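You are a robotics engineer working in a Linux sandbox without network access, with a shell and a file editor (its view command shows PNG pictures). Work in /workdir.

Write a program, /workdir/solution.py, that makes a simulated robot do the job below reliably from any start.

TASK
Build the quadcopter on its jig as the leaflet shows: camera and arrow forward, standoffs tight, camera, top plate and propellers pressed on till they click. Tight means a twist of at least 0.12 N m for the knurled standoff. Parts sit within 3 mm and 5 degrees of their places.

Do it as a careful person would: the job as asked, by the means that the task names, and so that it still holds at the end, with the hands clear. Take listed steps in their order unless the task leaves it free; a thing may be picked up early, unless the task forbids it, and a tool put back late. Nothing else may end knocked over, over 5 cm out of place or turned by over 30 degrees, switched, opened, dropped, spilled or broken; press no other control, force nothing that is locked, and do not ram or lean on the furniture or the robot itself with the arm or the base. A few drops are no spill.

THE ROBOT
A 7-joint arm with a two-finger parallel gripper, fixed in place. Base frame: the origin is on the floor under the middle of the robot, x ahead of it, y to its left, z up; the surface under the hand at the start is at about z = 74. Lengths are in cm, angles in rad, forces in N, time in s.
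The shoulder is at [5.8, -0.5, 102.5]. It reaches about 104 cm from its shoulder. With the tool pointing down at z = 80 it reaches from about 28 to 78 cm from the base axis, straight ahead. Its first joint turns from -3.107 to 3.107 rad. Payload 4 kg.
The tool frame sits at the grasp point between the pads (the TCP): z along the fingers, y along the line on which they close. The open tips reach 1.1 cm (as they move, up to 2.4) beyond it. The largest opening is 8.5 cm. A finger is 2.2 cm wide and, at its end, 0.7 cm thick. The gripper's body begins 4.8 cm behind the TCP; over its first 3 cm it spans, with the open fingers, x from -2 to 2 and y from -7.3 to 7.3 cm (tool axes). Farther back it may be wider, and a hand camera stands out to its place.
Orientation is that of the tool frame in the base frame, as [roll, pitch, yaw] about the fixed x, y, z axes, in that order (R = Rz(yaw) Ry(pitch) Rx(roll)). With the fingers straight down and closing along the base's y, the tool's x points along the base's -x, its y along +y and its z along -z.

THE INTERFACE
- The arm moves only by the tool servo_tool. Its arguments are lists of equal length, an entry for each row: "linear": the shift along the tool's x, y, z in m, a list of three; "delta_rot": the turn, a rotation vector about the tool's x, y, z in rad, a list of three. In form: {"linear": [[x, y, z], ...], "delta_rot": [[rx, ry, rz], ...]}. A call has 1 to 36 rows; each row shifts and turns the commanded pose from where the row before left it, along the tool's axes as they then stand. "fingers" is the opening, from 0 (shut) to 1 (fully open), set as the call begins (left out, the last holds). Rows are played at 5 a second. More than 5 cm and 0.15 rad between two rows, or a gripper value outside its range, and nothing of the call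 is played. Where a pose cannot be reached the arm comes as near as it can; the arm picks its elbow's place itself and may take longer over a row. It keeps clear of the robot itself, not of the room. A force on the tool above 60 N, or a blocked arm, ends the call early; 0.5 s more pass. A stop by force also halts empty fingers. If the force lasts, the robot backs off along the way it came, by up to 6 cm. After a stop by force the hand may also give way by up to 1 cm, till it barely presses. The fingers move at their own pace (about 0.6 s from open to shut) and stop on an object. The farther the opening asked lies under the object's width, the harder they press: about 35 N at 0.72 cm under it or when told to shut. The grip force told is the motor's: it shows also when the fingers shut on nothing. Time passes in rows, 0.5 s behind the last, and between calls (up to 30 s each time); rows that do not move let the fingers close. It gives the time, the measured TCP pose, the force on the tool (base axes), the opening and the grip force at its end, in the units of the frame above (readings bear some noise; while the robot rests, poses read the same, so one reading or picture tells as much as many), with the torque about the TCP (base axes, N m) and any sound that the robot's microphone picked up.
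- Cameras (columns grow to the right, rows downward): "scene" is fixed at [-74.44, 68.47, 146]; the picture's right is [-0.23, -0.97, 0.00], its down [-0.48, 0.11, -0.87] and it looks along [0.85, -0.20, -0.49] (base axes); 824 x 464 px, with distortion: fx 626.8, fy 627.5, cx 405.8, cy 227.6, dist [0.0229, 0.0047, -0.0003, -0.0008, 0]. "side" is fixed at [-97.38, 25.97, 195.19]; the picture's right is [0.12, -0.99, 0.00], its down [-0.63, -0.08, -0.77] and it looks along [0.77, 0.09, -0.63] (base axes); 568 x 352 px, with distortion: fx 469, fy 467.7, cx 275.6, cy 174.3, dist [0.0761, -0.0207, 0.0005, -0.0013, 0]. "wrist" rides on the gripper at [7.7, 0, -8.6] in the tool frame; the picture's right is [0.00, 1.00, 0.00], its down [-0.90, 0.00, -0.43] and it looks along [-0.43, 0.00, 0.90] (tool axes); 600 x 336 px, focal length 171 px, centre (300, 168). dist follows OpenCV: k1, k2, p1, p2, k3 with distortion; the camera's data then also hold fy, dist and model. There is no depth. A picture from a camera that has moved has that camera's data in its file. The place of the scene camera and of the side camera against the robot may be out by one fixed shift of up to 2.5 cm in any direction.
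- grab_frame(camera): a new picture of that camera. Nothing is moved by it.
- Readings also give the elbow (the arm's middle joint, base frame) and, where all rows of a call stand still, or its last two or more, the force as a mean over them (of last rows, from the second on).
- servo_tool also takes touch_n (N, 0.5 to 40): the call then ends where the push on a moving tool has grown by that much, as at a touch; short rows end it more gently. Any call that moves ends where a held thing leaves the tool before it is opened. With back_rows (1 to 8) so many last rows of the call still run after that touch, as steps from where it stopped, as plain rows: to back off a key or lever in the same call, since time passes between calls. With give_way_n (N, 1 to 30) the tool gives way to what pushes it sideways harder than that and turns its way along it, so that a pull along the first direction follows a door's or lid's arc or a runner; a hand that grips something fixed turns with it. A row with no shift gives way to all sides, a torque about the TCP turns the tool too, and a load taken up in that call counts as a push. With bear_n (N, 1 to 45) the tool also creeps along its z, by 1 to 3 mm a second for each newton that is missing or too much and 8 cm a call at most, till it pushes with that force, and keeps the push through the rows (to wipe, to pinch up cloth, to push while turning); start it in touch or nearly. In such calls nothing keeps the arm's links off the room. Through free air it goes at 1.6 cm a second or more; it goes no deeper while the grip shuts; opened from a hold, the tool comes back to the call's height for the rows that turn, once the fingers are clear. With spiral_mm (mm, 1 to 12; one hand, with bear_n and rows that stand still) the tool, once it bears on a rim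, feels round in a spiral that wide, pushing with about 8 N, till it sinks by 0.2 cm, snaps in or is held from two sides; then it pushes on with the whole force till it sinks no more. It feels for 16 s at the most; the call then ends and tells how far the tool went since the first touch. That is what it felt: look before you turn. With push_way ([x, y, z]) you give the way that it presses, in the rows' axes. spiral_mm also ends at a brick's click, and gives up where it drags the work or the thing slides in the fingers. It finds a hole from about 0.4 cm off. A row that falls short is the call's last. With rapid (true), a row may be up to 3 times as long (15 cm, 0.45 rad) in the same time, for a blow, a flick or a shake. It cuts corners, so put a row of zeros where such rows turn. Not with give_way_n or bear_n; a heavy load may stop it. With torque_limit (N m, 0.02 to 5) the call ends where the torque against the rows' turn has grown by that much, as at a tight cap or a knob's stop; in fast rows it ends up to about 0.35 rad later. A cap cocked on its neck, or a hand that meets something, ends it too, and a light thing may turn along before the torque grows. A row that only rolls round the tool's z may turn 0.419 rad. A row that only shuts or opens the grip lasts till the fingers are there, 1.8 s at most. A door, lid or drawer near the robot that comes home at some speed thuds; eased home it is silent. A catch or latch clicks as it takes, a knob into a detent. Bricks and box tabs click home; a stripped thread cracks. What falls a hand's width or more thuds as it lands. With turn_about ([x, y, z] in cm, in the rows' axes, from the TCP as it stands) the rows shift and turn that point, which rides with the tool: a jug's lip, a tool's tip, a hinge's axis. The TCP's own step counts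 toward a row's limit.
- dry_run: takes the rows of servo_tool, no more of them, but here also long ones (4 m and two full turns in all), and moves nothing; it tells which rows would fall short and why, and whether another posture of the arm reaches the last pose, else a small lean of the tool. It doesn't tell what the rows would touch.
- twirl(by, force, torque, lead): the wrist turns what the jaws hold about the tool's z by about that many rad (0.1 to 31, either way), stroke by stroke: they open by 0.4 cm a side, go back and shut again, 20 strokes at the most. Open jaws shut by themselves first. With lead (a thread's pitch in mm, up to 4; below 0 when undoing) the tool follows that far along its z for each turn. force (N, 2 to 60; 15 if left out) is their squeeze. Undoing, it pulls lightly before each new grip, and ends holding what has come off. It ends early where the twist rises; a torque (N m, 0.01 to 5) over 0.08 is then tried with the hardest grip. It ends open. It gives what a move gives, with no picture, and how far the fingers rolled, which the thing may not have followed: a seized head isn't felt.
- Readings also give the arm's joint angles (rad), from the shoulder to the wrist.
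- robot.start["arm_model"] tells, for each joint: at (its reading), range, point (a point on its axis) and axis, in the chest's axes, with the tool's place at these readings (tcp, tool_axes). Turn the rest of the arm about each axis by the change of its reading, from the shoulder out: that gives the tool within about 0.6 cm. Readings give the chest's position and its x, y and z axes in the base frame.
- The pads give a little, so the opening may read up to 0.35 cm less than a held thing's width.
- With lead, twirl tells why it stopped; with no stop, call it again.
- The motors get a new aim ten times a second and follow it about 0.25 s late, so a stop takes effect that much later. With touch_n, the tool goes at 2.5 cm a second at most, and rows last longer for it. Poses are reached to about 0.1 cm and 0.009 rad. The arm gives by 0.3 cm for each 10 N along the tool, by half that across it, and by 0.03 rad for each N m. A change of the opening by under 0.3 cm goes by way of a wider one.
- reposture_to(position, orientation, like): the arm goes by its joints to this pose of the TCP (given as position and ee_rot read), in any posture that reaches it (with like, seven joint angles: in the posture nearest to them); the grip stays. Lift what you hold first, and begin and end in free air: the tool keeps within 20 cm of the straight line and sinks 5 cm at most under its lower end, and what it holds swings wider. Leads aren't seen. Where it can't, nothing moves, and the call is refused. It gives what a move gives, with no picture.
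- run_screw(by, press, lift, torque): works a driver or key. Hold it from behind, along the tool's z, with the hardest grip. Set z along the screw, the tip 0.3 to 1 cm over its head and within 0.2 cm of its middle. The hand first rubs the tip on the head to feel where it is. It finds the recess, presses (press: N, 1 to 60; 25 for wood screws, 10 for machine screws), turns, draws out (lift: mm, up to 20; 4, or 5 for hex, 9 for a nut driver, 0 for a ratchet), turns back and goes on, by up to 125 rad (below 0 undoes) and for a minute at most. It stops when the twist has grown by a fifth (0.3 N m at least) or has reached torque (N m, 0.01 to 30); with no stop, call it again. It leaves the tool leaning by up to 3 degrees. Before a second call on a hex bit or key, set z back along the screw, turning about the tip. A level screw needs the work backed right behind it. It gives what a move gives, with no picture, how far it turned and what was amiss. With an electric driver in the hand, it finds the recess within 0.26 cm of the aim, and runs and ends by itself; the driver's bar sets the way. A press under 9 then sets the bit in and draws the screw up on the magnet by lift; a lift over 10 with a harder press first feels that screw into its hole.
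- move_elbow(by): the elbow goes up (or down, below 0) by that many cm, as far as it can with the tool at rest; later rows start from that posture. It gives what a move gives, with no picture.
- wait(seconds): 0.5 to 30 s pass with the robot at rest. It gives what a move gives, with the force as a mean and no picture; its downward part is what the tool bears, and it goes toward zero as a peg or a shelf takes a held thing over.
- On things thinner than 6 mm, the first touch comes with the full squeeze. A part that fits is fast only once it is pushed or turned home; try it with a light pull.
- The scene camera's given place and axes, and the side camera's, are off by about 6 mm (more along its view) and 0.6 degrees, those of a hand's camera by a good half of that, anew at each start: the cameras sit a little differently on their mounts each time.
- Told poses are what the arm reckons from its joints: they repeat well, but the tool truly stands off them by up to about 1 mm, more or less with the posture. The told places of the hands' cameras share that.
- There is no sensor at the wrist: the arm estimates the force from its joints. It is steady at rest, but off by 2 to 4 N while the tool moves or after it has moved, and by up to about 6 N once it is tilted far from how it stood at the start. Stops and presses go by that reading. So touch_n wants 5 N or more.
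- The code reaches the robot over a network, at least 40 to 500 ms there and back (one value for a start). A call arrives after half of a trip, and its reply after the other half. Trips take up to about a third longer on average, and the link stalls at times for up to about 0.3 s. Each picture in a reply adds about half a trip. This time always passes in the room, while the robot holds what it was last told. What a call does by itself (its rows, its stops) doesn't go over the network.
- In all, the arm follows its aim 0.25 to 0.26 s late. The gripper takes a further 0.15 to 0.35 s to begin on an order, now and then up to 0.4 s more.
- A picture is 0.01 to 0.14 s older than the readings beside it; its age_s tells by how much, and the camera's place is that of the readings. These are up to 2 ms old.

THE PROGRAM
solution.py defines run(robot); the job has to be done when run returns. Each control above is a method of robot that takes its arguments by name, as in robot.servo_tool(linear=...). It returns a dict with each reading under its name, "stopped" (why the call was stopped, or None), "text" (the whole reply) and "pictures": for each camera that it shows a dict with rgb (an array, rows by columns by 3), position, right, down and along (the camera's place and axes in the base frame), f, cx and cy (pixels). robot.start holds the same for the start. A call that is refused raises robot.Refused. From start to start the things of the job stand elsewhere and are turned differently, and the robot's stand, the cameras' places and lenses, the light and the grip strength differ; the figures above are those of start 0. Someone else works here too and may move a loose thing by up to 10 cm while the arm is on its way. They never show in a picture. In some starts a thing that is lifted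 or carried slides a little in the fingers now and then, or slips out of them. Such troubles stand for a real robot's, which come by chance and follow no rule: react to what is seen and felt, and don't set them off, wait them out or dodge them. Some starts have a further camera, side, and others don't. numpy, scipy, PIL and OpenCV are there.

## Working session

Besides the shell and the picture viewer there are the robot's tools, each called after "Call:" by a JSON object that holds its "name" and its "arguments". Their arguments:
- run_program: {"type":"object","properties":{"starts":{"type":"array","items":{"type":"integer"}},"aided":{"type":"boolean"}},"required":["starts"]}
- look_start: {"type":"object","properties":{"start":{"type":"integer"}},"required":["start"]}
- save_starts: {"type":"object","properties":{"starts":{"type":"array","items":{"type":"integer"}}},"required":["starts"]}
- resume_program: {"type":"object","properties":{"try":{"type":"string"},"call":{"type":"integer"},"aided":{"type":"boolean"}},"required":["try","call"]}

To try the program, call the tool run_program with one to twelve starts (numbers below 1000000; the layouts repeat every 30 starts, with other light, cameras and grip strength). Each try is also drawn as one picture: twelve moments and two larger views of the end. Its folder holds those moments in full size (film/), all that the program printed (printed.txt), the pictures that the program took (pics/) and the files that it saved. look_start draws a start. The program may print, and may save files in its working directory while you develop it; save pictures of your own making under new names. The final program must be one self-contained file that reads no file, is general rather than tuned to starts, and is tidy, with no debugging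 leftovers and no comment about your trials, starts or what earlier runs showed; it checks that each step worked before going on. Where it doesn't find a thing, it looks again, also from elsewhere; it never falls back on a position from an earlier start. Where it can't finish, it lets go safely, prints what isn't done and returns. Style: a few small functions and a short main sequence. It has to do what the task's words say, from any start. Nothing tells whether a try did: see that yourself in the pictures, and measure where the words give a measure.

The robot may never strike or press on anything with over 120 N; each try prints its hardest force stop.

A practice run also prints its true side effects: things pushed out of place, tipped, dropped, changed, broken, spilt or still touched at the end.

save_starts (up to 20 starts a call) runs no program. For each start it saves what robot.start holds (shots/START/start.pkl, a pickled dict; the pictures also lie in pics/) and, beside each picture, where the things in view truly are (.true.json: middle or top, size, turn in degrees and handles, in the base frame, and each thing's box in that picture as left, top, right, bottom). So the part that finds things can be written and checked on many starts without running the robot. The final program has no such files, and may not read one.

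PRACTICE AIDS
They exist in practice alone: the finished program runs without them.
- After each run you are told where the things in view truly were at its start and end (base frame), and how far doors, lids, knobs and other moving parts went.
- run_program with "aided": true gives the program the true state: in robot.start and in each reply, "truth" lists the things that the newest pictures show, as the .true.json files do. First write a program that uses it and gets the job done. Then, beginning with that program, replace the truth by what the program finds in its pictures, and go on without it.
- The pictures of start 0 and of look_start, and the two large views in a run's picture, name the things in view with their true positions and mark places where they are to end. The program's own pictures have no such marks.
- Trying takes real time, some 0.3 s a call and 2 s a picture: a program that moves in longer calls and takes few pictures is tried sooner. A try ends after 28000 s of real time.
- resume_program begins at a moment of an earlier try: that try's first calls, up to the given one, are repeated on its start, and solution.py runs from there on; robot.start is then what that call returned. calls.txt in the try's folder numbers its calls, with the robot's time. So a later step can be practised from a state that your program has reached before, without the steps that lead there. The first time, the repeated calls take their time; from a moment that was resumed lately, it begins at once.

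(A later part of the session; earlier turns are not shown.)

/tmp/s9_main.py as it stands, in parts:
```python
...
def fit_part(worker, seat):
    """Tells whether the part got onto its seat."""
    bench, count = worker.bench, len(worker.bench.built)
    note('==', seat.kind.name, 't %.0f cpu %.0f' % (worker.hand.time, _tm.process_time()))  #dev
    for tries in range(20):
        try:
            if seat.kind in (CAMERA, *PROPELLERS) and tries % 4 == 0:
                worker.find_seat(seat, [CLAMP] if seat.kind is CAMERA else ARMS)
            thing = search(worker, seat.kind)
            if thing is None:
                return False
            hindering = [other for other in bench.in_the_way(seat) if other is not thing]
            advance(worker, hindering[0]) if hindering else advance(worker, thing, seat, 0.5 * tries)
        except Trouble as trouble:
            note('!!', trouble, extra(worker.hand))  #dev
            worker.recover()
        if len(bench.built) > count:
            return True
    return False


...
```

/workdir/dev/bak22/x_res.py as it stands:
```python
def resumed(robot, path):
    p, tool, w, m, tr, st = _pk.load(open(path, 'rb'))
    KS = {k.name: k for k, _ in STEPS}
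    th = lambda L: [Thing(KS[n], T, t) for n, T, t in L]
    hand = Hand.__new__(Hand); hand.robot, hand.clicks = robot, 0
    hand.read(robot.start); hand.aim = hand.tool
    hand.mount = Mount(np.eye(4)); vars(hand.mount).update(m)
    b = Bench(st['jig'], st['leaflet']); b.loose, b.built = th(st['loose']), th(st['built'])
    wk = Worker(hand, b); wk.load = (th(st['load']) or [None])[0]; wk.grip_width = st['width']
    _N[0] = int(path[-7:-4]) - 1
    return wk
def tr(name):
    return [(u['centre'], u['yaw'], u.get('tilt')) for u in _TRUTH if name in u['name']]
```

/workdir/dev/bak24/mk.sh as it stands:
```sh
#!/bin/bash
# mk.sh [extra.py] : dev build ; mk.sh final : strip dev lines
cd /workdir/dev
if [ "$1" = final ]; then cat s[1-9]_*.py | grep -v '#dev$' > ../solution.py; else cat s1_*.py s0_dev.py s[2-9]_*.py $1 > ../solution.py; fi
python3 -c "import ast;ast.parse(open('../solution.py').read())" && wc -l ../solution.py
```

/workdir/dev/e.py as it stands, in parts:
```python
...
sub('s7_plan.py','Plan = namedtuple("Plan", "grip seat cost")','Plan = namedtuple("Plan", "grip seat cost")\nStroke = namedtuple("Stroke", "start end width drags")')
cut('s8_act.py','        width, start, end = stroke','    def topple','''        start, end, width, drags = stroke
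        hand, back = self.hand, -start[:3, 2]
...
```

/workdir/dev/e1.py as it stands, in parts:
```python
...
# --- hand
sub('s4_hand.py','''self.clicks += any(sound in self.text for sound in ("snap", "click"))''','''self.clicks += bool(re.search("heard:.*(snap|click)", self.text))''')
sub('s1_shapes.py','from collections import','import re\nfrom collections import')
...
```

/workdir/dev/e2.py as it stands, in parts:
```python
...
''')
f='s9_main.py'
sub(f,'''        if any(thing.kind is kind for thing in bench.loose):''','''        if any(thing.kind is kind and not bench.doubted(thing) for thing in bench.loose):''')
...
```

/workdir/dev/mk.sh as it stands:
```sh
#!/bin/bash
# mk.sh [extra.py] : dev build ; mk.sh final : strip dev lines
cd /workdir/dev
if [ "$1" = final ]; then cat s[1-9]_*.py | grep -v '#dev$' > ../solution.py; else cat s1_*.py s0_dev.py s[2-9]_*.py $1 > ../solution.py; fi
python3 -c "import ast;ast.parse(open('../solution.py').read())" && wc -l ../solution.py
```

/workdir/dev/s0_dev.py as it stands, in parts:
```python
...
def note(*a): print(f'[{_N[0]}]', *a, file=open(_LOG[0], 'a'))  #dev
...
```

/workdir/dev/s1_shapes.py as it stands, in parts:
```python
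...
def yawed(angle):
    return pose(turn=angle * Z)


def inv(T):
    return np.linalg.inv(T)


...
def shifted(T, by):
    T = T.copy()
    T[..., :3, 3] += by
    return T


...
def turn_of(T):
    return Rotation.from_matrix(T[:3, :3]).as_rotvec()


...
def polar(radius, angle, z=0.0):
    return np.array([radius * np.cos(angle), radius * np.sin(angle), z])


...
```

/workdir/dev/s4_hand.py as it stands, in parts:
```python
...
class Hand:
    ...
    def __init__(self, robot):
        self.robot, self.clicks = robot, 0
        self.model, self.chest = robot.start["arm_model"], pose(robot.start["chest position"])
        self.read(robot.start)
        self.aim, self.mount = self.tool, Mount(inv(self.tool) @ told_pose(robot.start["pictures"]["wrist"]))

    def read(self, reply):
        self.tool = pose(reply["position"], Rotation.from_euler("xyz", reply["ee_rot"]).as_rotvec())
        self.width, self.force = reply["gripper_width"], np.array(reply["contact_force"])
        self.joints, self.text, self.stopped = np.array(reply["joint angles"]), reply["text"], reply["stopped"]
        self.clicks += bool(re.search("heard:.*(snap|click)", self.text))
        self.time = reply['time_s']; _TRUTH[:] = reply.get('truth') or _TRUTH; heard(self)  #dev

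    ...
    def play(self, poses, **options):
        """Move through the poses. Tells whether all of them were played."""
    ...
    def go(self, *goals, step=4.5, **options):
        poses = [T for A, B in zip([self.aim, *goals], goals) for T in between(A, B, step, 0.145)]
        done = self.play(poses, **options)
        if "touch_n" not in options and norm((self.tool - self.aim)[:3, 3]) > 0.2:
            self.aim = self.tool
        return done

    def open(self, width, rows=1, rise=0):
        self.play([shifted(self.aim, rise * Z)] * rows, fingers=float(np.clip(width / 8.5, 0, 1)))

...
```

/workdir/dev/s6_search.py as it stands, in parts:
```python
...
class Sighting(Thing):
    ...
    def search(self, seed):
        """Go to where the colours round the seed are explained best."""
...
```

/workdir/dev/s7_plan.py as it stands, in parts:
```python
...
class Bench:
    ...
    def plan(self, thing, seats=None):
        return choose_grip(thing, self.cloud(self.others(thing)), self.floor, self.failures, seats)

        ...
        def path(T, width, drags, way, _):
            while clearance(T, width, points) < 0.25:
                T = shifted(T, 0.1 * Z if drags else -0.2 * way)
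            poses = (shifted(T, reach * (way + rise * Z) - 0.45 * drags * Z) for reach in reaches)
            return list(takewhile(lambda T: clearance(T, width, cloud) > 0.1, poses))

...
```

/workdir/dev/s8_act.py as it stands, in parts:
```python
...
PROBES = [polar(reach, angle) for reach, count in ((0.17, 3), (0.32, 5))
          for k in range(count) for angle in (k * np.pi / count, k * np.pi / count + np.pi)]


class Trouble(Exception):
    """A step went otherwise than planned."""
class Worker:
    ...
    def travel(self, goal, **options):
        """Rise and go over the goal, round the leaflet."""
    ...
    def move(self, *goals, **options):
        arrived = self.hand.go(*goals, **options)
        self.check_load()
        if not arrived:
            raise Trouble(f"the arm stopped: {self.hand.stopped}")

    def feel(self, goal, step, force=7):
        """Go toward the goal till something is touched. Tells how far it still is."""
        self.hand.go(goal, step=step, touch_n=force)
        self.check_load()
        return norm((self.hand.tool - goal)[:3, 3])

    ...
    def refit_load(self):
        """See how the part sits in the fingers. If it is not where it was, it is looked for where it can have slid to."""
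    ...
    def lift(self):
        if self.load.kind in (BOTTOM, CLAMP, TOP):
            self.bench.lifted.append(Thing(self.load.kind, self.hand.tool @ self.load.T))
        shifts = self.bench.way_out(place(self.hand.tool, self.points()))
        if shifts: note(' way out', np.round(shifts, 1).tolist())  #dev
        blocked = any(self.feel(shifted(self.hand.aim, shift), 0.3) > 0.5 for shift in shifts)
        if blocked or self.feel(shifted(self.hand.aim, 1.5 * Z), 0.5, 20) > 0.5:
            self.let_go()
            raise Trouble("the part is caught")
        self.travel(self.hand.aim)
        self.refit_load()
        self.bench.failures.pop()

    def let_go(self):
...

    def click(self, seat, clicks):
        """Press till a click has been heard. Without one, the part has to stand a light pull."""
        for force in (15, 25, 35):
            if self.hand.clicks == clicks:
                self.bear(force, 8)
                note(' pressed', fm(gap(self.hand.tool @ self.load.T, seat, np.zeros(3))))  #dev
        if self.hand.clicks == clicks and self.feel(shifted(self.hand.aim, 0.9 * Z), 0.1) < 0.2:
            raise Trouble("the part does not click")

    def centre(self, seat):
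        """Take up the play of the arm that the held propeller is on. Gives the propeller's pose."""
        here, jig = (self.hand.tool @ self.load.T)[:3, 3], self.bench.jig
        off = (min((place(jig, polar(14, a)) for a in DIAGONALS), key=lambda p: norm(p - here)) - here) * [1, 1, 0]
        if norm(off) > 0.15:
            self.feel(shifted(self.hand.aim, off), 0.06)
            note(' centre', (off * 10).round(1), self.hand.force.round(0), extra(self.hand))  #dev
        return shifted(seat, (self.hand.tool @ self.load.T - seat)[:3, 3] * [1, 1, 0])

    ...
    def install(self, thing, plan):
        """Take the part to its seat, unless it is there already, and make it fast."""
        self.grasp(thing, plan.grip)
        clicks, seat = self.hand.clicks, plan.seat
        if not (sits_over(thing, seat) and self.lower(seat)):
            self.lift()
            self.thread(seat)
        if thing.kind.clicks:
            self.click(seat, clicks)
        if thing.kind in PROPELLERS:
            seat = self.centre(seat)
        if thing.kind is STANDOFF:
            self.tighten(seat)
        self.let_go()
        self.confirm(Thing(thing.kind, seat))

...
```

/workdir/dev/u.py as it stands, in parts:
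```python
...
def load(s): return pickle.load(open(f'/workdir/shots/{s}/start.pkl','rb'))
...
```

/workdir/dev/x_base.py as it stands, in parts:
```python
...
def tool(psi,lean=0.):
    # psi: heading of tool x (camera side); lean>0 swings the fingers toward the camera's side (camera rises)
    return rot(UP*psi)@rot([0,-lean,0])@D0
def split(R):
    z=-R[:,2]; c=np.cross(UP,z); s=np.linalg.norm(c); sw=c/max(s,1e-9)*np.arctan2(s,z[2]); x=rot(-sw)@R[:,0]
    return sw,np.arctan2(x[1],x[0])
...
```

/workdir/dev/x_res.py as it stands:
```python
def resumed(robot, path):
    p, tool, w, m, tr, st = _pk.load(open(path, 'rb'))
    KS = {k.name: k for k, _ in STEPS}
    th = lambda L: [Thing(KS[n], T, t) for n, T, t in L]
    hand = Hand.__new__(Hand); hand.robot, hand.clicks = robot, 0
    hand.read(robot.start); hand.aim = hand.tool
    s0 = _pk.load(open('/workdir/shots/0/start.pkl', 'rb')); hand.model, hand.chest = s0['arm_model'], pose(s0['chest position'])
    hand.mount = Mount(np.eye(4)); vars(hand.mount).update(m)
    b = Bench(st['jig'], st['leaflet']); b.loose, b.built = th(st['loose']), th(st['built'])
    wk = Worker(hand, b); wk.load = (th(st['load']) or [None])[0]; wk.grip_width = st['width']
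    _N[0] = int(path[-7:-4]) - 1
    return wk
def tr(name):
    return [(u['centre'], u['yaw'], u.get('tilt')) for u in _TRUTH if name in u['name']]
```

```bash
cd /workdir/dev; cat > t.py <<'EOF'
import glob,re
rows=[]
for f in sorted(glob.glob('/workdir/runs/0[12][0-9]_start*/log.txt')):
    if f.split('/')[3][:3] not in ('017','021','022','024','025'): continue
    cur=None; L=open(f).read().split('\n'); part=None
    for i,l in enumerate(L):
        if '== ' in l: part=l.split('== ')[1].split(' t ')[0]
        if part and 'propeller' in part and ' down ' in l:
            blk=[]; 
            for m in L[i-1:i+14]:
                blk.append(m)
                if ' end ' in m or '!!' in m: break
            s='\n'.join(blk)
            how='desc' if 'snap' in l else ('b15' if re.search('bear 15.*snap',s) or ('snap' in s and 'bear 25' not in s) else 'b25+' if 'snap' in s else 'NONE')
            g=lambda k:(re.search(k+r' (\[[^\]]*\])',s) or [0,''])[1]
            held=[m for m in L[max(0,i-4):i] if ' held ' in m]
            rows.append((how,f.split('/')[3],part[:3],g('down'),g('pressed'),g('centre'),g(' end'),held[-1].split(' w ')[1][:4] if held else ''))
from collections import Counter
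print(Counter(r[0] for r in rows))
for r in rows:
    if r[0]!='desc': print(*r)
print()
for r in [r for r in rows if r[0]=='desc'][-25:]: print(*r)
EOF
python3 t.py
```

```text
Counter({'desc': 78, 'b15': 53, 'NONE': 7, 'b25+': 3})
b15 017_start0 blu [0.1 0.3 9.2 -0.0 0.0 -0.1]   [-0.1 1.7 3.4 0.9 4.3 0.6] 1.80
b15 017_start0 red [0.3 0.7 0.4 -0.1 -0.1 0.1] [0.8 0.7 -0.6 -0.1 -0.3 0.1]  [-0.2 0.3 0.6 3.6 -1.6 -0.6] 1.80
b15 017_start10 red [0.5 0.4 -0.3 -0.1 0.1 -0.4] [0.6 0.6 -1.3 0.0 -0.1 -0.4] [-0.6  2.3 -0. ] [0.0 0.6 -0.3 2.9 -1.1 -0.9] 1.79
b15 017_start12 red [-0.2 -0.4 -1.0 -0.2 -0.1 -0.0] [0.0 0.2 -1.9 0.1 -0.4 -0.0]  [0.2 0.1 -1.6 1.3 0.9 -0.3] 1.80
b15 017_start12 red [-0.4 0.0 -0.9 0.1 -0.1 -0.3] [0.1 0.2 -2.3 0.2 -0.1 -0.3]  [0.2 0.3 -1.4 -0.3 0.3 0.0] 1.75
b15 017_start13 red [0.4 -0.0 7.3 -0.2 -0.2 -0.0]  [ 0.9  2.2 -0. ] [0.2 0.4 -0.1 1.5 -0.9 0.1] 1.80
b15 017_start15 red [1.0 -0.3 -1.1 -0.0 -0.2 -0.1] [1.3 0.1 -1.9 -0.0 -0.3 -0.0] [-0.9 -1.3 -0. ] [-0.9 -0.0 -0.2 1.8 -0.0 0.2] 1.80
b15 017_start15 blu [0.8 0.1 -0.2 -0.1 0.0 -0.2] [0.8 0.1 -1.4 -0.1 -0.1 -0.3] [-2.  -0.4 -0. ] [-0.8 0.1 -1.0 -0.3 -2.1 -0.4] 1.80
b15 017_start15 red [0.9 0.1 -0.3 -0.2 -0.1 -0.2] [0.9 -0.3 -1.2 -0.4 -0.1 -0.2] [-1.6  0.4 -0. ] [1.0 0.4 1.4 -2.6 -0.8 -0.2] 1.80
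b15 017_start17 red [0.5 0.3 -0.9 0.1 0.1 -0.3] [0.3 0.8 -2.1 0.3 -0.2 -0.2]  [0.0 0.2 -1.6 1.2 0.6 -0.4] 1.78
b15 017_start17 blu [-0.1 0.7 0.0 0.2 -0.1 -0.1] [0.0 0.8 -0.7 0.4 -0.1 -0.1] [-0.7 -1.4 -0. ] [0.2 -0.2 1.7 -0.2 -1.5 -0.3] 1.78
b15 017_start19 blu [1.5 0.6 6.5 -0.0 0.1 -0.4]  [-1.9  1.2 -0. ] [-0.1 0.2 -1.2 1.1 0.9 -1.0] 1.77
b15 017_start19 red [0.4 0.3 -1.1 0.1 0.3 0.0] [1.0 0.1 -2.1 -0.2 -0.2 0.0] [-1.3 -0.8 -0. ] [-0.1 0.2 -0.7 1.1 0.4 0.1] 1.80
b15 017_start19 red [0.5 0.1 -0.8 0.1 0.1 0.1] [-0.0 0.3 -1.8 0.1 0.1 0.1] [ 1.   1.2 -0. ] [0.8 -1.0 -0.1 -0.5 0.7 -0.0] 1.80
b15 017_start2 blu [0.1 -0.5 0.3 -0.1 -0.0 -0.1] [0.2 0.5 -0.5 0.1 -0.2 0.0] [-2.9 -0.6 -0. ] [-0.7 -0.0 1.3 -2.5 -0.6 -0.0] 1.77
b15 017_start26 red [0.2 0.2 -0.6 0.1 -0.1 -0.4] [0.1 1.0 -1.9 0.2 -0.4 -0.4]  [-0.1 -0.3 -1.3 0.6 1.0 -0.3] 1.81
b15 017_start26 red [0.4 0.2 -0.2 -0.1 -0.1 -0.3] [-0.0 0.1 -1.5 -0.1 -0.1 -0.1] [ 0.1  3.3 -0. ] [0.6 -0.2 -0.5 -0.1 0.3 -0.3] 1.81
b15 017_start8 blu [-0.6 -0.0 -0.6 0.1 0.3 0.2] [-1.0 -0.2 -1.9 0.3 0.3 0.1]  [0.8 0.8 -1.0 2.2 1.8 0.6] 1.80
b15 017_start8 red [-0.2 -0.1 -1.1 -0.1 -0.1 -0.1] [0.2 -0.2 -3.8 -0.2 -0.1 0.0]  [1.1 0.4 -2.2 2.0 0.0 -0.4] 1.80
b15 017_start8 blu [0.8 -0.3 6.9 0.1 0.2 0.1]   [0.3 0.6 -1.1 0.3 0.9 0.2] 1.77
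b15 017_start8 red [0.5 0.7 -1.1 -0.0 0.1 -0.1] [0.5 0.9 -2.4 0.5 -0.2 -0.1] [ 1.5  1.1 -0. ] [0.6 -0.1 -1.9 0.6 0.6 0.1] 1.77
b15 021_start1 red [0.7 0.0 -0.7 -0.0 -0.3 -0.2] [0.3 -0.1 -1.9 -0.0 -0.3 -0.1] [-0.7  2.1 -0. ] [-0.4 0.4 -1.4 -1.0 0.1 -0.2] 1.81
b15 021_start20 blu [0.3 -0.3 -0.8 0.0 0.1 -0.0] [-0.0 -0.2 -1.9 -0.1 0.0 0.1]  [0.3 1.1 -0.5 0.4 3.5 0.4] 1.80
b15 021_start20 red [0.3 0.5 0.0 0.1 0.1 0.5] [0.9 0.7 -1.8 0.2 0.0 0.5] [-0.6 -2.1 -0. ] [-0.4 -0.6 -3.3 2.8 1.2 0.5] 1.80
b15 021_start20 blu [0.0 0.1 -0.8 0.0 0.0 0.2] [0.0 0.3 -1.7 0.1 0.0 0.2] [ 1.8 -0.2 -0. ] [0.2 0.4 0.0 -1.0 0.6 0.1] 1.80
b15 021_start20 red [0.2 0.3 -1.2 -0.0 -0.0 -0.3] [-0.0 0.1 -2.0 0.0 -0.0 -0.3]  [1.7 -0.0 0.3 -3.2 0.5 -0.5] 1.80
b15 021_start27 red [0.1 0.1 -0.3 0.2 -0.0 -0.4] [0.9 0.6 -1.2 0.3 -0.4 -0.3]  [-0.3 -0.3 -1.2 0.8 0.2 -0.1] 1.80
b15 021_start27 blu [0.1 0.2 -0.8 0.1 0.2 -0.1] [0.1 0.4 -1.7 0.3 0.0 -0.1]  [0.2 -0.4 -1.3 0.0 -0.2 0.0] 1.80
NONE 021_start5 red [0.5 -0.1 13.1 0.2 0.1 0.1]    1.76
NONE 021_start5 red [0.4 0.5 13.2 0.1 0.1 -0.4]    1.76
NONE 021_start5 red [-0.0 -0.8 13.5 -0.0 -0.1 0.1]    1.76
b15 024_start30 blu [0.4 0.3 0.0 -0.3 -0.1 -0.3] [0.9 0.4 -1.2 -0.1 -0.1 -0.3] [-2.3 -0.7 -0. ] [-0.4 0.2 1.3 0.2 -1.6 -0.4] 1.80
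b15 024_start31 blu [0.6 0.2 -0.2 0.3 -0.1 -0.1] [0.9 0.2 -1.2 0.3 -0.2 -0.1] [-2.2 -0.6 -0. ] [-0.8 -0.4 0.2 -0.9 0.4 -0.1] 1.80
NONE 024_start31 red [0.6 -0.5 -0.6 0.1 0.0 0.1] [0.5 -0.6 -1.2 -0.1 -0.1 0.1] [-1.3 -2.4 -0. ] [-0.5 -0.8 -0.1 -0.6 0.3 0.4] 1.76
b25+ 024_start33 blu [0.6 0.4 -0.2 -0.1 -0.3 0.2] [0.3 -0.0 -1.3 0.0 -0.2 0.2] [-1.5 -0.4 -0. ] [-1.3 0.4 -0.3 -0.0 1.3 0.6] 1.77
b25+ 024_start33 red [-0.1 0.2 -0.5 -0.0 -0.2 -0.1] [-0.4 0.2 -1.1 -0.0 -0.2 -0.1]  [1.9 0.3 2.1 -1.8 -0.6 0.1] 1.81
b15 024_start36 blu [0.7 0.3 -0.4 0.2 -0.3 0.0] [0.2 0.1 -1.0 0.0 0.2 0.0]  [-0.2 1.9 2.5 1.0 3.8 0.3] 1.80
b15 024_start36 blu [0.4 0.5 -0.6 -0.0 -0.2 -0.4] [0.5 0.4 -1.5 0.0 -0.3 -0.5] [-1.6 -0.8 -0. ] [-0.0 -0.2 -1.0 0.1 -0.0 -0.6] 1.80
b15 024_start37 red [-0.3 0.1 -0.6 -0.1 -0.1 -0.2] [-0.6 0.2 -1.7 -0.2 -0.2 0.0] [ 0.5 -1.8 -0. ] [0.5 -0.4 -2.5 3.3 0.6 -0.3] 1.81
b15 024_start37 red [-0.2 0.1 -0.6 0.1 -0.2 0.1] [-0.5 -0.1 -1.3 0.1 -0.2 0.0] [ 0.3  2.7 -0. ] [0.1 -0.5 -2.6 -0.7 -0.3 0.2] 1.81
b15 024_start44 red [1.1 0.1 7.2 -0.0 0.2 0.0]  [-0.5 -2.7 -0. ] [0.3 -0.6 -1.5 1.3 0.1 -1.6] 1.76
b15 024_start45 red [0.1 -0.2 -0.4 -0.3 0.2 0.2] [0.6 -0.0 -1.6 -0.2 0.1 0.2] [-0.2 -2.  -0. ] [0.1 0.3 -0.7 0.7 0.5 0.3] 1.80
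b15 024_start45 blu [0.2 0.4 -0.2 -0.4 -0.1 -0.1] [-0.0 0.7 -1.3 0.2 -0.1 -0.1]  [-0.1 -0.0 0.3 0.4 -0.4 -0.1] 1.80
b15 024_start45 red [0.0 0.1 -0.5 -0.4 0.3 0.2] [0.4 -0.2 -1.5 -0.4 0.4 0.2] [-0.6  1.9 -0. ] [2.5 0.5 2.3 -3.4 -0.5 -0.1] 1.80
b15 024_start47 red [0.2 0.5 -0.3 0.1 -0.0 0.1] [0.6 0.2 -1.6 0.1 -0.1 0.1]  [2.4 -0.2 2.6 -3.6 -0.7 -0.3] 1.79
b25+ 024_start49 red [0.1 -0.3 -0.9 0.4 -0.1 0.2] [-0.5 0.0 -2.0 0.1 -0.0 0.2]  [0.4 0.4 -1.5 1.9 -0.7 0.3] 1.79
b15 024_start49 red [0.1 0.4 -1.0 0.2 0.2 0.0] [-0.1 0.3 -1.9 0.3 0.1 0.0] [ 1.8  1.2 -0. ] [1.5 -0.5 -0.1 -0.3 0.3 0.2] 1.79
NONE 025_start40 red [1.5 0.5 2.3 -0.2 -0.3 -0.2]  [-1.4 -1.8 -0. ] [-2.4 -0.7 0.8 3.7 -4.1 -0.0] 1.76
b15 025_start41 red [0.5 0.4 -0.2 0.1 0.1 -0.2] [0.5 0.9 -1.5 -0.0 0.1 -0.0]  [0.5 0.2 -0.0 3.0 -1.2 -0.8] 1.80
b15 025_start41 blu [0.3 0.4 -0.2 0.0 0.1 0.2] [0.7 0.7 -1.1 0.4 -0.5 -0.1]  [0.5 0.0 1.6 -2.5 3.6 -0.0] 1.80
b15 025_start41 red [0.3 0.3 -0.5 0.2 0.3 0.2] [0.3 0.2 -1.1 -0.0 0.2 0.2] [-0.1  2.1 -0. ] [1.9 0.0 1.9 -1.5 -0.6 0.1] 1.80
b15 025_start42 blu [0.1 0.9 -0.4 -0.2 0.2 0.2] [-0.1 0.4 -1.9 -0.1 0.1 0.3] [-3.  -0.5 -0. ] [0.4 0.1 -0.7 -1.0 0.3 0.4] 1.80
NONE 025_start43 blu [0.2 0.1 -1.0 -0.0 -0.1 0.2] [0.1 0.0 -1.0 -0.1 -0.2 0.2] [-1.1  1.8 -0. ] [-0.4 0.2 0.6 0.5 1.1 4.4] 1.80
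b15 025_start46 red [-0.6 0.3 -0.1 -0.2 0.4 -0.3] [0.3 0.6 -1.3 -0.0 -0.3 -0.2] [ 0.1 -3.3 -0. ] [-0.3 -0.2 -1.5 -2.1 0.5 -0.1] 1.79
b15 025_start48 blu [0.0 0.4 -0.3 -0.0 0.4 -0.0] [0.5 0.6 -1.5 0.0 0.3 -0.0] [-1.9 -0.  -0. ] [0.1 0.7 -1.2 -0.5 0.9 -0.1] 1.75
b15 025_start48 red [0.2 0.3 0.0 -0.1 0.1 -0.2] [0.3 0.2 -0.8 -0.1 0.1 -0.2]  [1.6 -0.2 1.5 -3.4 -0.5 -0.5] 1.78
b15 025_start50 red [0.1 0.4 -0.8 0.2 -0.1 0.0] [0.7 0.5 -1.7 0.1 -0.1 0.2] [-0.6 -2.1 -0. ] [0.0 0.1 -2.1 2.1 1.3 -0.6] 1.80
b15 025_start50 blu [0.3 0.1 -0.5 0.2 -0.1 0.3] [0.1 0.2 -1.8 0.2 -0.1 0.1]  [0.1 -0.1 -2.0 0.3 -0.3 0.2] 1.80
b15 025_start50 red [0.3 0.2 -1.2 0.2 -0.0 0.1] [0.5 0.3 -1.8 0.2 -0.0 0.0]  [0.8 -0.0 -0.2 -1.5 0.1 0.0] 1.80
b15 025_start51 blu [0.4 0.2 -0.7 -0.4 0.4 0.1] [0.4 0.1 -1.8 -0.4 0.2 0.1] [-2.7 -0.3 -0. ] [-0.3 2.0 1.4 0.6 4.2 0.4] 1.79
b15 025_start51 red [0.6 -0.5 -0.6 -0.1 0.5 0.0] [0.6 -0.3 -1.6 -0.0 0.4 0.1] [-1. -3. -0.] [-0.3 -0.0 -1.2 0.7 0.3 0.2] 1.79
NONE 025_start51 blu [-0.2 -0.3 -0.1 0.0 -0.3 -0.3] [0.4 -0.0 -0.7 -0.1 0.0 -0.3] [ 1.5  0.1 -0. ] [-0.6 0.8 1.3 1.1 -4.5 -0.8] 1.76
b15 025_start52 red [0.0 0.5 -0.1 -0.3 -0.0 -0.3] [0.0 0.5 -1.2 -0.3 -0.0 -0.3] [-0.3  2.3 -0. ] [2.2 0.2 2.3 -2.0 -0.6 -0.3] 1.80

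desc 025_start38 blu [0.1 -0.0 -1.5 0.1 -0.0 -0.1]  [-1.9  1.4 -0. ] [1.0 1.4 3.3 3.4 2.1 -0.1] 1.80
desc 025_start38 red [0.5 -0.9 -0.7 -0.0 0.2 -0.1]   [0.5 0.3 0.3 0.1 -1.0 -0.1] 1.80
desc 025_start38 blu [0.2 -0.1 -0.8 -0.2 0.4 -0.0]   [-0.4 0.2 -1.0 0.6 0.6 -0.2] 1.77
desc 025_start38 red [0.3 -0.2 -1.4 0.0 0.2 -0.0]  [ 1.7  2.1 -0. ] [0.5 -0.4 -0.0 -0.4 0.1 -0.4] 1.77
desc 025_start40 blu [0.0 0.2 -1.0 -0.1 0.0 0.3]   [0.4 2.4 3.2 1.0 4.2 1.0] 1.79
desc 025_start40 red [-0.8 0.6 4.1 -0.1 0.3 0.1]  [-1.4 -1.8 -0. ] [-2.4 -0.7 0.8 3.7 -4.1 -0.0] 1.76
desc 025_start40 blu [-0.2 0.2 -0.9 -0.2 0.0 0.0]   [-0.0 -0.0 1.8 1.3 -1.8 -0.2] 1.79
desc 025_start40 red [0.2 0.1 -0.9 0.0 0.1 -0.1]  [-0.7 -2.5 -0. ] [2.2 -0.7 3.5 -3.9 -0.9 -0.0] 1.79
desc 025_start41 blu [-0.2 0.6 -0.8 0.2 0.2 0.1]  [-1.5 -0.5 -0. ] [-0.4 1.8 3.0 1.0 4.2 0.6] 1.80
desc 025_start42 blu [0.5 0.1 -0.8 0.1 0.2 0.2]  [-2.7  0.  -0. ] [-0.5 2.2 3.0 0.8 4.0 0.4] 1.80
desc 025_start42 red [-0.0 0.0 -1.1 0.1 -0.1 0.2]   [0.0 -0.1 -1.3 0.9 0.6 -0.1] 1.80
desc 025_start42 red [0.1 0.1 -1.4 -0.1 -0.2 -0.1]   [-0.7 -0.5 -1.7 0.4 -1.8 0.1] 1.76
desc 025_start43 red [-0.2 0.0 -0.7 0.1 -0.0 0.2]   [0.7 -0.2 -0.7 1.3 -0.3 -0.1] 1.80
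desc 025_start43 blu [-0.3 0.2 -0.9 -0.1 0.4 -0.2]   [0.1 0.3 1.5 -0.4 -0.6 -0.6] 1.80
desc 025_start43 red [-0.6 0.2 -1.3 0.1 0.3 -0.3]   [1.3 -1.0 1.0 -1.1 0.6 -0.3] 1.80
desc 025_start46 blu [-0.2 -0.2 -1.3 0.0 -0.4 -0.3]  [-2.2  0.3 -0. ] [0.3 0.1 -0.7 0.9 -0.7 -1.6] 1.79
desc 025_start46 blu [0.2 0.2 -0.8 0.1 0.0 0.3]   [-0.0 0.1 -0.5 -1.0 0.1 0.1] 1.76
desc 025_start46 red [0.4 0.1 -1.0 -0.0 0.2 -0.0]  [-0.4  1.9 -0. ] [1.5 0.2 0.5 -1.5 -0.0 0.1] 1.79
desc 025_start48 blu [-0.0 -0.3 -1.0 0.5 -0.2 0.2]   [-0.0 0.0 -1.8 1.0 0.0 0.3] 1.75
desc 025_start48 red [-0.0 -0.2 -1.2 0.3 0.2 0.0]   [0.5 -0.0 -1.5 0.1 0.8 -0.6] 1.78
desc 025_start50 blu [0.5 0.1 -1.3 0.1 0.2 -0.0]  [-1.5 -0.8 -0. ] [-0.6 1.5 0.4 0.6 4.8 0.3] 1.80
desc 025_start51 red [0.4 -0.4 -1.3 0.1 0.3 -0.1]   [1.1 0.5 1.2 -3.1 -0.2 -0.4] 1.79
desc 025_start52 blu [0.2 0.2 -1.1 0.1 0.1 0.3]  [-1.6 -0.4 -0. ] [0.6 -0.1 -0.1 0.5 0.5 -0.3] 1.80
desc 025_start52 red [0.1 0.1 -0.2 -0.0 0.1 -0.1]   [-0.1 -0.3 -0.8 -0.8 0.3 -0.0] 1.77
desc 025_start52 blu [0.3 0.3 -0.6 -0.2 -0.1 0.2]  [-2.4 -0.8 -0. ] [0.7 0.3 2.5 -3.0 -1.5 -0.3] 1.80
```

```bash
cd /workdir/dev && cat > x_a.py <<'EOF'
def run(robot):
    cv2.setNumThreads(1)
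    w = resumed(robot, '/workdir/runs/024_start31/v169.pkl'); h = w.hand
    T0 = h.tool
    def show(tag):
        print(tag, ((h.tool - T0)[:3,3]*10).round(1), np.degrees(turn_of(h.tool @ inv(T0))).round(1), h.force.round(1), h.clicks, h.stopped)
        return h.clicks
    def press(f=15):
        h.play([h.aim] * 6, bear_n=f, push_way=(-h.aim[2, :3]).tolist()); r = show('  pressed'); h.aim = shifted(h.tool, -0.03 * max(h.force[2], 0) * Z); return r
    def lateral():
        for a in np.arange(8) * np.pi / 4:
            G = shifted(T0, polar(0.12, a))
            h.go(shifted(h.tool, 0.25 * Z), step=0.3); h.go(shifted(G, 0.25 * Z), step=0.3); show('beside %d' % np.degrees(a)); h.go(shifted(G, -0.1 * Z), step=0.15)
            if show(' down') or press(): return True
    def turning():
        for a in (5, 10, 20, 30, 45, 0, -5, -10, -20, -30):
            h.go(shifted(T0, 0.25 * Z) @ yawed(np.radians(a)), step=0.3); h.go(shifted(T0, -0.1 * Z) @ yawed(np.radians(a)), step=0.15)
            if show('turn %d' % a) or press(): return True
    for f in ORDER.split():
        if locals()[f](): break
ORDER = 'lateral turning'
EOF
./mk.sh "x_res.py x_a.py"
```

```text
2127 ../solution.py
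```

Call:
{"name": "resume_program", "arguments": {"try": "024_start31", "call": 593}}

```text
start 31: the program ran to its end; ended at 1709 s after 15 calls; force stops 0; side effects: quad arm2 is still touched; quad prop2 is still touched; picture: runs/029_start31/film.png
truly, at the start (base frame, cm): studded bottom plate middle [80.3, 12.8, 77.9], turned 131.0 degrees; red motor arm middle [30.3, 44.3, 77.1], turned 163.0 degrees; blue motor arm middle [35.1, 50.3, 77.1], turned 135.0 degrees; red motor arm middle [35.0, 25.2, 75.6], turned 133.0 degrees; blue motor arm middle [48.2, 33.5, 76.2], turned -163.0 degrees; clamp plate middle [68.6, 2.0, 76.6], turned 167.0 degrees; blue speed controller board middle [58.1, 10.8, 75.6], turned -45.0 degrees; green flight controller board middle [64.2, 4.8, 75.9], turned -32.0 degrees; knurled standoff middle [50.5, 48.5, 75.6], turned -80.0 degrees; knurled standoff middle [35.2, 57.1, 76.1], turned 34.0 degrees; knurled standoff middle [21.2, 64.7, 75.6], turned -20.0 degrees; knurled standoff middle [30.4, 72.6, 75.6], turned -42.0 degrees; orange nose camera middle [53.9, 6.9, 75.1], turned 24.0 degrees; antenna top plate middle [70.1, -5.3, 74.9], turned -1.0 degrees; red propeller middle [9.0, 56.2, 74.8], turned -124.0 degrees; blue propeller middle [45.3, 12.0, 74.9], turned -15.0 degrees
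truly, at the end (base frame, cm): studded bottom plate middle [50.8, 29.6, 79.0], turned 135.0 degrees; red motor arm middle [42.3, 29.4, 78.4], turned -179.0 degrees; blue motor arm middle [51.0, 21.1, 78.4], turned -89.0 degrees; red motor arm middle [59.3, 29.7, 78.4], turned 1.0 degrees; blue motor arm middle [50.7, 38.1, 78.4], turned 91.0 degrees; clamp plate middle [49.9, 28.6, 78.4], turned -44.0 degrees; blue speed controller board middle [51.1, 29.9, 78.0], turned -44.0 degrees; green flight controller board middle [50.8, 29.6, 78.8], turned -45.0 degrees; knurled standoff middle [50.8, 25.1, 79.1], turned 146.0 degrees; knurled standoff middle [55.3, 29.6, 79.1], turned -128.0 degrees; knurled standoff middle [50.8, 34.1, 79.1], turned 23.0 degrees; knurled standoff middle [46.3, 29.5, 79.1], turned -134.0 degrees; orange nose camera middle [46.5, 25.2, 78.8], turned -44.0 degrees; antenna top plate middle [50.8, 29.6, 81.7], turned -45.0 degrees; red propeller middle [9.0, 56.2, 74.8], turned -124.0 degrees; blue propeller middle [45.3, 12.0, 74.9], turned -15.0 degrees
beside 0 [0.1 0.  0.1] [0.1 0.2 0. ] [-3.8 -0.1  4.1] 0 None
 down [0.2 0.  0. ] [-0.1  0.4 -0.1] [-6.3 -1.3  6.7] 0 None
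  pressed [0.2 0.  0. ] [-0.1  0.4 -0.1] [-10.6  -3.2  15.6] 0 None
beside 45 [0.3 0.  0.1] [-0.2  0.1 -0.5] [-5.6 -0.3  2.7] 0 None
 down [0.3 0.1 0.1] [-0.1 -0.3 -0. ] [-7.1 -1.8  4.6] 0 None
  pressed [0.4 0.2 0.1] [-0.2 -0.3 -0. ] [-11.1  -3.9  15.4] 0 None
beside 90 [0.5 0.2 0.1] [-0.  -0.1  0. ] [-5.9 -2.8  2.2] 0 None
 down [0.7 0.6 0.2] [-0.1 -0.1 -0. ] [-5.8 -4.1  3. ] 0 None
  pressed [0.7 0.7 0.2] [-0.2 -0.2 -0. ] [-9.4 -5.4 15.1] 0 None
beside 135 [0.5 0.8 0.3] [-0.1 -0.1 -0.1] [-3.6 -2.6  2.6] 1 None
 down [0.  1.3 0.2] [ 0.3 -0.5  0.3] [-0.8 -2.1  2.3] 1 None
```

```bash
cd /workdir/dev && grep -l "bear 25" ../runs/0{17,21,22,24,25}*/log.txt | while read f; do awk -v f=$(echo $f | cut -d/ -f3) '/== /{p=$3" "$4} /bear 25|bear 35/{print f, p, $0}' $f; done | cut -c1-120; cat ed.py; python3 - <<'EOF'
import sys; sys.path.insert(0,'/workdir/dev')
import re
def sub(f,a,b):
    s=open(f).read(); assert s.count(a)==1,(f,a,s.count(a)); open(f,'w').write(s.replace(a,b))
sub('s4_hand.py','self.robot, self.clicks = robot, 0','self.robot, self.clicked = robot, False')
sub('s4_hand.py','self.clicks += bool(','self.clicked |= bool(')
s=open('s8_act.py').read()
a=s.index('    def click(self'); b=s.index('    def centre(self')
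s=s[:a]+'''    def click(self):
        """Press the part till it clicks. Where it doesn't, it is eased up and pressed a little beside that."""
        hand, down = self.hand, self.hand.tool
        for offset in NUDGES:
            if offset.any() and not hand.clicked:
                self.unload()
                self.move(shifted(down, offset + 0.2 * Z))
            if not hand.clicked:
                self.feel(shifted(down, offset - 0.45 * Z), 0.12)
                note(' nudge', (offset * 10).round(1), ((hand.tool - down)[:3, 3] * 10).round(1), hand.force.round(0), hand.clicked)  #dev
            if not hand.clicked:
                self.bear(15, 8)
        if not hand.clicked:
            raise Trouble("the part does not click")

    def unload(self):
        """Ease up till the hand just rises."""
        hand, level = self.hand, self.hand.tool[2, 3]
        for _ in range(6):
            if hand.tool[2, 3] < level + 0.1:
                hand.play([shifted(hand.aim, 0.25 * Z)])
        hand.aim = hand.tool

'''+s[b:]
open('s8_act.py','w').write(s)
sub('s8_act.py','''        clicks, seat = self.hand.clicks, plan.seat
''','''        seat = plan.seat
''')
sub('s8_act.py','self.click(seat, clicks)','self.click()')
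sub('s8_act.py','''        self.travel(self.hand.aim)
        self.refit_load()
''','''        self.travel(self.hand.aim)
        self.hand.clicked &= not self.load.kind.clicks
        self.refit_load()
''')
sub('s8_act.py','''angle in (k * np.pi / count, k * np.pi / count + np.pi)]
''','''angle in (k * np.pi / count, k * np.pi / count + np.pi)]
NUDGES = [np.zeros(3), *(0.5 * probe for probe in PROBES)]
''')
sub('s9_main.py','''    bench, count = worker.bench, len(worker.bench.built)
''','''    bench, count = worker.bench, len(worker.bench.built)
    worker.hand.clicked = False
''')
sub('x_res.py','hand.robot, hand.clicks = robot, 0','hand.robot, hand.clicked = robot, False')
EOF
grep -n "clicks" s*.py | cut -c1-140
cat > x_a.py <<'EOF'
def run(robot):
    cv2.setNumThreads(1)
    w = resumed(robot, '/workdir/runs/024_start31/v169.pkl'); h = w.hand
    T0 = h.tool
    w.unload(); print((h.tool - T0)[:3, 3], h.force)
    w.move(shifted(T0, 0.3 * Z)); w.feel(shifted(T0, -0.1 * Z), 0.25); print((h.tool - T0)[:3, 3], h.force, h.clicked)
    old = w.bear
    def bear(*a, **k):
        h.play([h.aim] * 8, bear_n=15, push_way=(-h.aim[2, :3]).tolist()); print([l for l in h.text.split('\n') if not l.startswith(('joint', 'elbow', 'chest'))]); w.bear = old
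        h.aim = shifted(h.tool, -0.03 * max(h.force[2], 0) * Z)
    w.bear = bear
    w.click(); print('clicked', h.clicked, h.time)
EOF
./mk.sh "x_res.py x_a.py"
```

```text
017_start0 camera t [143]  bear 25 {} [-7. -5. 25.] heard: snap
021_start18 camera t [254]  bear 25 {} [-6. -6. 25.] 
021_start18 camera t [254]  bear 35 {} [-8. -7. 35.] 
024_start31 red propeller [169]  bear 25 {} [-10.  -4.  25.] 
024_start31 red propeller [169]  bear 35 {} [-14.  -6.  35.] 
024_start33 blue propeller [176]  bear 25 {} [-7. -5. 25.] heard: snap
024_start33 red propeller [186]  bear 25 {} [-5. -3. 25.] heard: snap
024_start34 camera t [123]  bear 25 {} [-6.  2. 25.] heard: snap
024_start49 red propeller [181]  bear 25 {} [-6.  3. 25.] heard: snap
025_start43 blue propeller [212]  bear 25 {} [-7.  3. 25.] 
025_start43 blue propeller [212]  bear 35 {} [-8.  4. 35.] 
025_start51 blue propeller [264]  bear 25 {} [-5. -2. 24.] 
025_start51 blue propeller [264]  bear 35 {} [-7. -9. 35.] 
def sub(f,a,b,c=1):
    s=open(f).read(); assert s.count(a)>=1,(f,a); assert c==0 or s.count(a)==1,('many',f,a); open(f,'w').write(s.replace(a,b))
def cut(f,a,b,new):
    """replace from the start of a up to (not including) b"""
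    s=open(f).read(); i=s.index(a); j=s.index(b,i+1) if b else len(s); open(f,'w').write(s[:i]+new+s[j:])
s2_parts.py:140:    on_studs: it slides down the bottom plate's studs. clicks: it is pressed on. spins: it sits on one round post.
s2_parts.py:144:    def __init__(self, name, pieces, paint, handles, entry, clicks=False, spins=False, turns=(0,), rests=(), steady=0,
s2_parts.py:147:        self.entry, self.clicks, self.spins, self.steady, self.guises = entry, clicks, spins, steady, guises
s2_parts.py:206:    return Kind(f"{colour} propeller", propeller_pieces(paint), paint, handles, .95, clicks=True, spins=True,
s2_parts.py:225:              .9, clicks=True, rests=SIDEWAYS + [-np.pi / 2 * Y] + OVER, steady=.5, guises=about(1.02 * Z, CUBE), pitch=.12)
s2_parts.py:228:TOP = Kind("top plate", top_pieces(), DARK, round_handle(.35 * Z, 4, 1.13), .75, clicks=True, turns=QUARTERS)
s8_act.py:239:        self.hand.clicked &= not self.load.kind.clicks
s8_act.py:353:                self.bear(20 if self.load.kind.clicks else 10, 3, spiral_mm=3)
s8_act.py:383:        """Press the part till it clicks. Where it doesn't, it is eased up and pressed a little beside that."""
s8_act.py:454:        if thing.kind.clicks:
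2135 ../solution.py
```

Call:
{"name": "resume_program", "arguments": {"try": "024_start31", "call": 593}}

```text
start 31: the program ran to its end; ended at 1732 s after 33 calls; force stops 0; side effects: quad arm2 is still touched; quad prop2 is still touched; picture: runs/030_start31/film.png
truly, at the start (base frame, cm): studded bottom plate middle [80.3, 12.8, 77.9], turned 131.0 degrees; red motor arm middle [30.3, 44.3, 77.1], turned 163.0 degrees; blue motor arm middle [35.1, 50.3, 77.1], turned 135.0 degrees; red motor arm middle [35.0, 25.2, 75.6], turned 133.0 degrees; blue motor arm middle [48.2, 33.5, 76.2], turned -163.0 degrees; clamp plate middle [68.6, 2.0, 76.6], turned 167.0 degrees; blue speed controller board middle [58.1, 10.8, 75.6], turned -45.0 degrees; green flight controller board middle [64.2, 4.8, 75.9], turned -32.0 degrees; knurled standoff middle [50.5, 48.5, 75.6], turned -80.0 degrees; knurled standoff middle [35.2, 57.1, 76.1], turned 34.0 degrees; knurled standoff middle [21.2, 64.7, 75.6], turned -20.0 degrees; knurled standoff middle [30.4, 72.6, 75.6], turned -42.0 degrees; orange nose camera middle [53.9, 6.9, 75.1], turned 24.0 degrees; antenna top plate middle [70.1, -5.3, 74.9], turned -1.0 degrees; red propeller middle [9.0, 56.2, 74.8], turned -124.0 degrees; blue propeller middle [45.3, 12.0, 74.9], turned -15.0 degrees
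truly, at the end (base frame, cm): studded bottom plate middle [50.8, 29.6, 79.0], turned 135.0 degrees; red motor arm middle [42.3, 29.4, 78.4], turned -179.0 degrees; blue motor arm middle [51.0, 21.1, 78.4], turned -89.0 degrees; red motor arm middle [59.3, 29.7, 78.4], turned 1.0 degrees; blue motor arm middle [50.7, 38.1, 78.4], turned 91.0 degrees; clamp plate middle [49.9, 28.6, 78.4], turned -45.0 degrees; blue speed controller board middle [51.1, 29.8, 78.0], turned -44.0 degrees; green flight controller board middle [50.9, 29.6, 78.8], turned -45.0 degrees; knurled standoff middle [50.8, 25.1, 79.1], turned 146.0 degrees; knurled standoff middle [55.3, 29.6, 79.1], turned -128.0 degrees; knurled standoff middle [50.8, 34.1, 79.1], turned 23.0 degrees; knurled standoff middle [46.3, 29.5, 79.1], turned -135.0 degrees; orange nose camera middle [46.5, 25.2, 78.8], turned -44.0 degrees; antenna top plate middle [50.8, 29.6, 81.7], turned -45.0 degrees; red propeller middle [9.0, 56.2, 74.8], turned -124.0 degrees; blue propeller middle [45.3, 12.0, 74.9], turned -15.0 degrees
[-0.07 -0.15  0.18] [-1.6  0.4 -1.6]
[-0.01  0.01  0.08] [-3.4 -1.6  2.1] False
['time_s: 1699.0', 'position: [64.82, 29.81, 81.44]', 'ee_rot: [-3.138, -0.009, -0.162]', 'contact_force: [-7.6, -4.3, 15.0]', 'mean force: [-7.14, -4.03, 13.58]', 'ft_torque: [-0.14, 0.02, 0.01]', 'gripper_width: 1.76', 'grip_force: 24.5']
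clicked True 1731.6
```

```bash
cd /workdir/runs; cat $(ls -d 03*_start31 | tail -1)/log.txt
```

```text
[168]  nudge [0. 0. 0.] [ 0.1  0.  -0.9] [-4. -2.  5.] False
[168]  nudge [0.8 0.  0. ] [ 0.4 -0.2 -0.7] [-4. -0.  4.] False
[168]  bear 15 {} [-9. -3. 15.] 
[168]  nudge [-0.8  0.   0. ] [-0.1  0.  -0.7] [-3.  1. -0.] False
[168]  bear 15 {} [-9. -2. 14.] 
[168]  nudge [0.4 0.7 0. ] [ 0.2  0.9 -0.5] [-6.  0.  4.] False
[168]   ~ heard: snap t 1730.6
[168]  bear 15 {} [-10.  -2.  15.] heard: snap
[168]   ~ heard: pop t 1731.6
```

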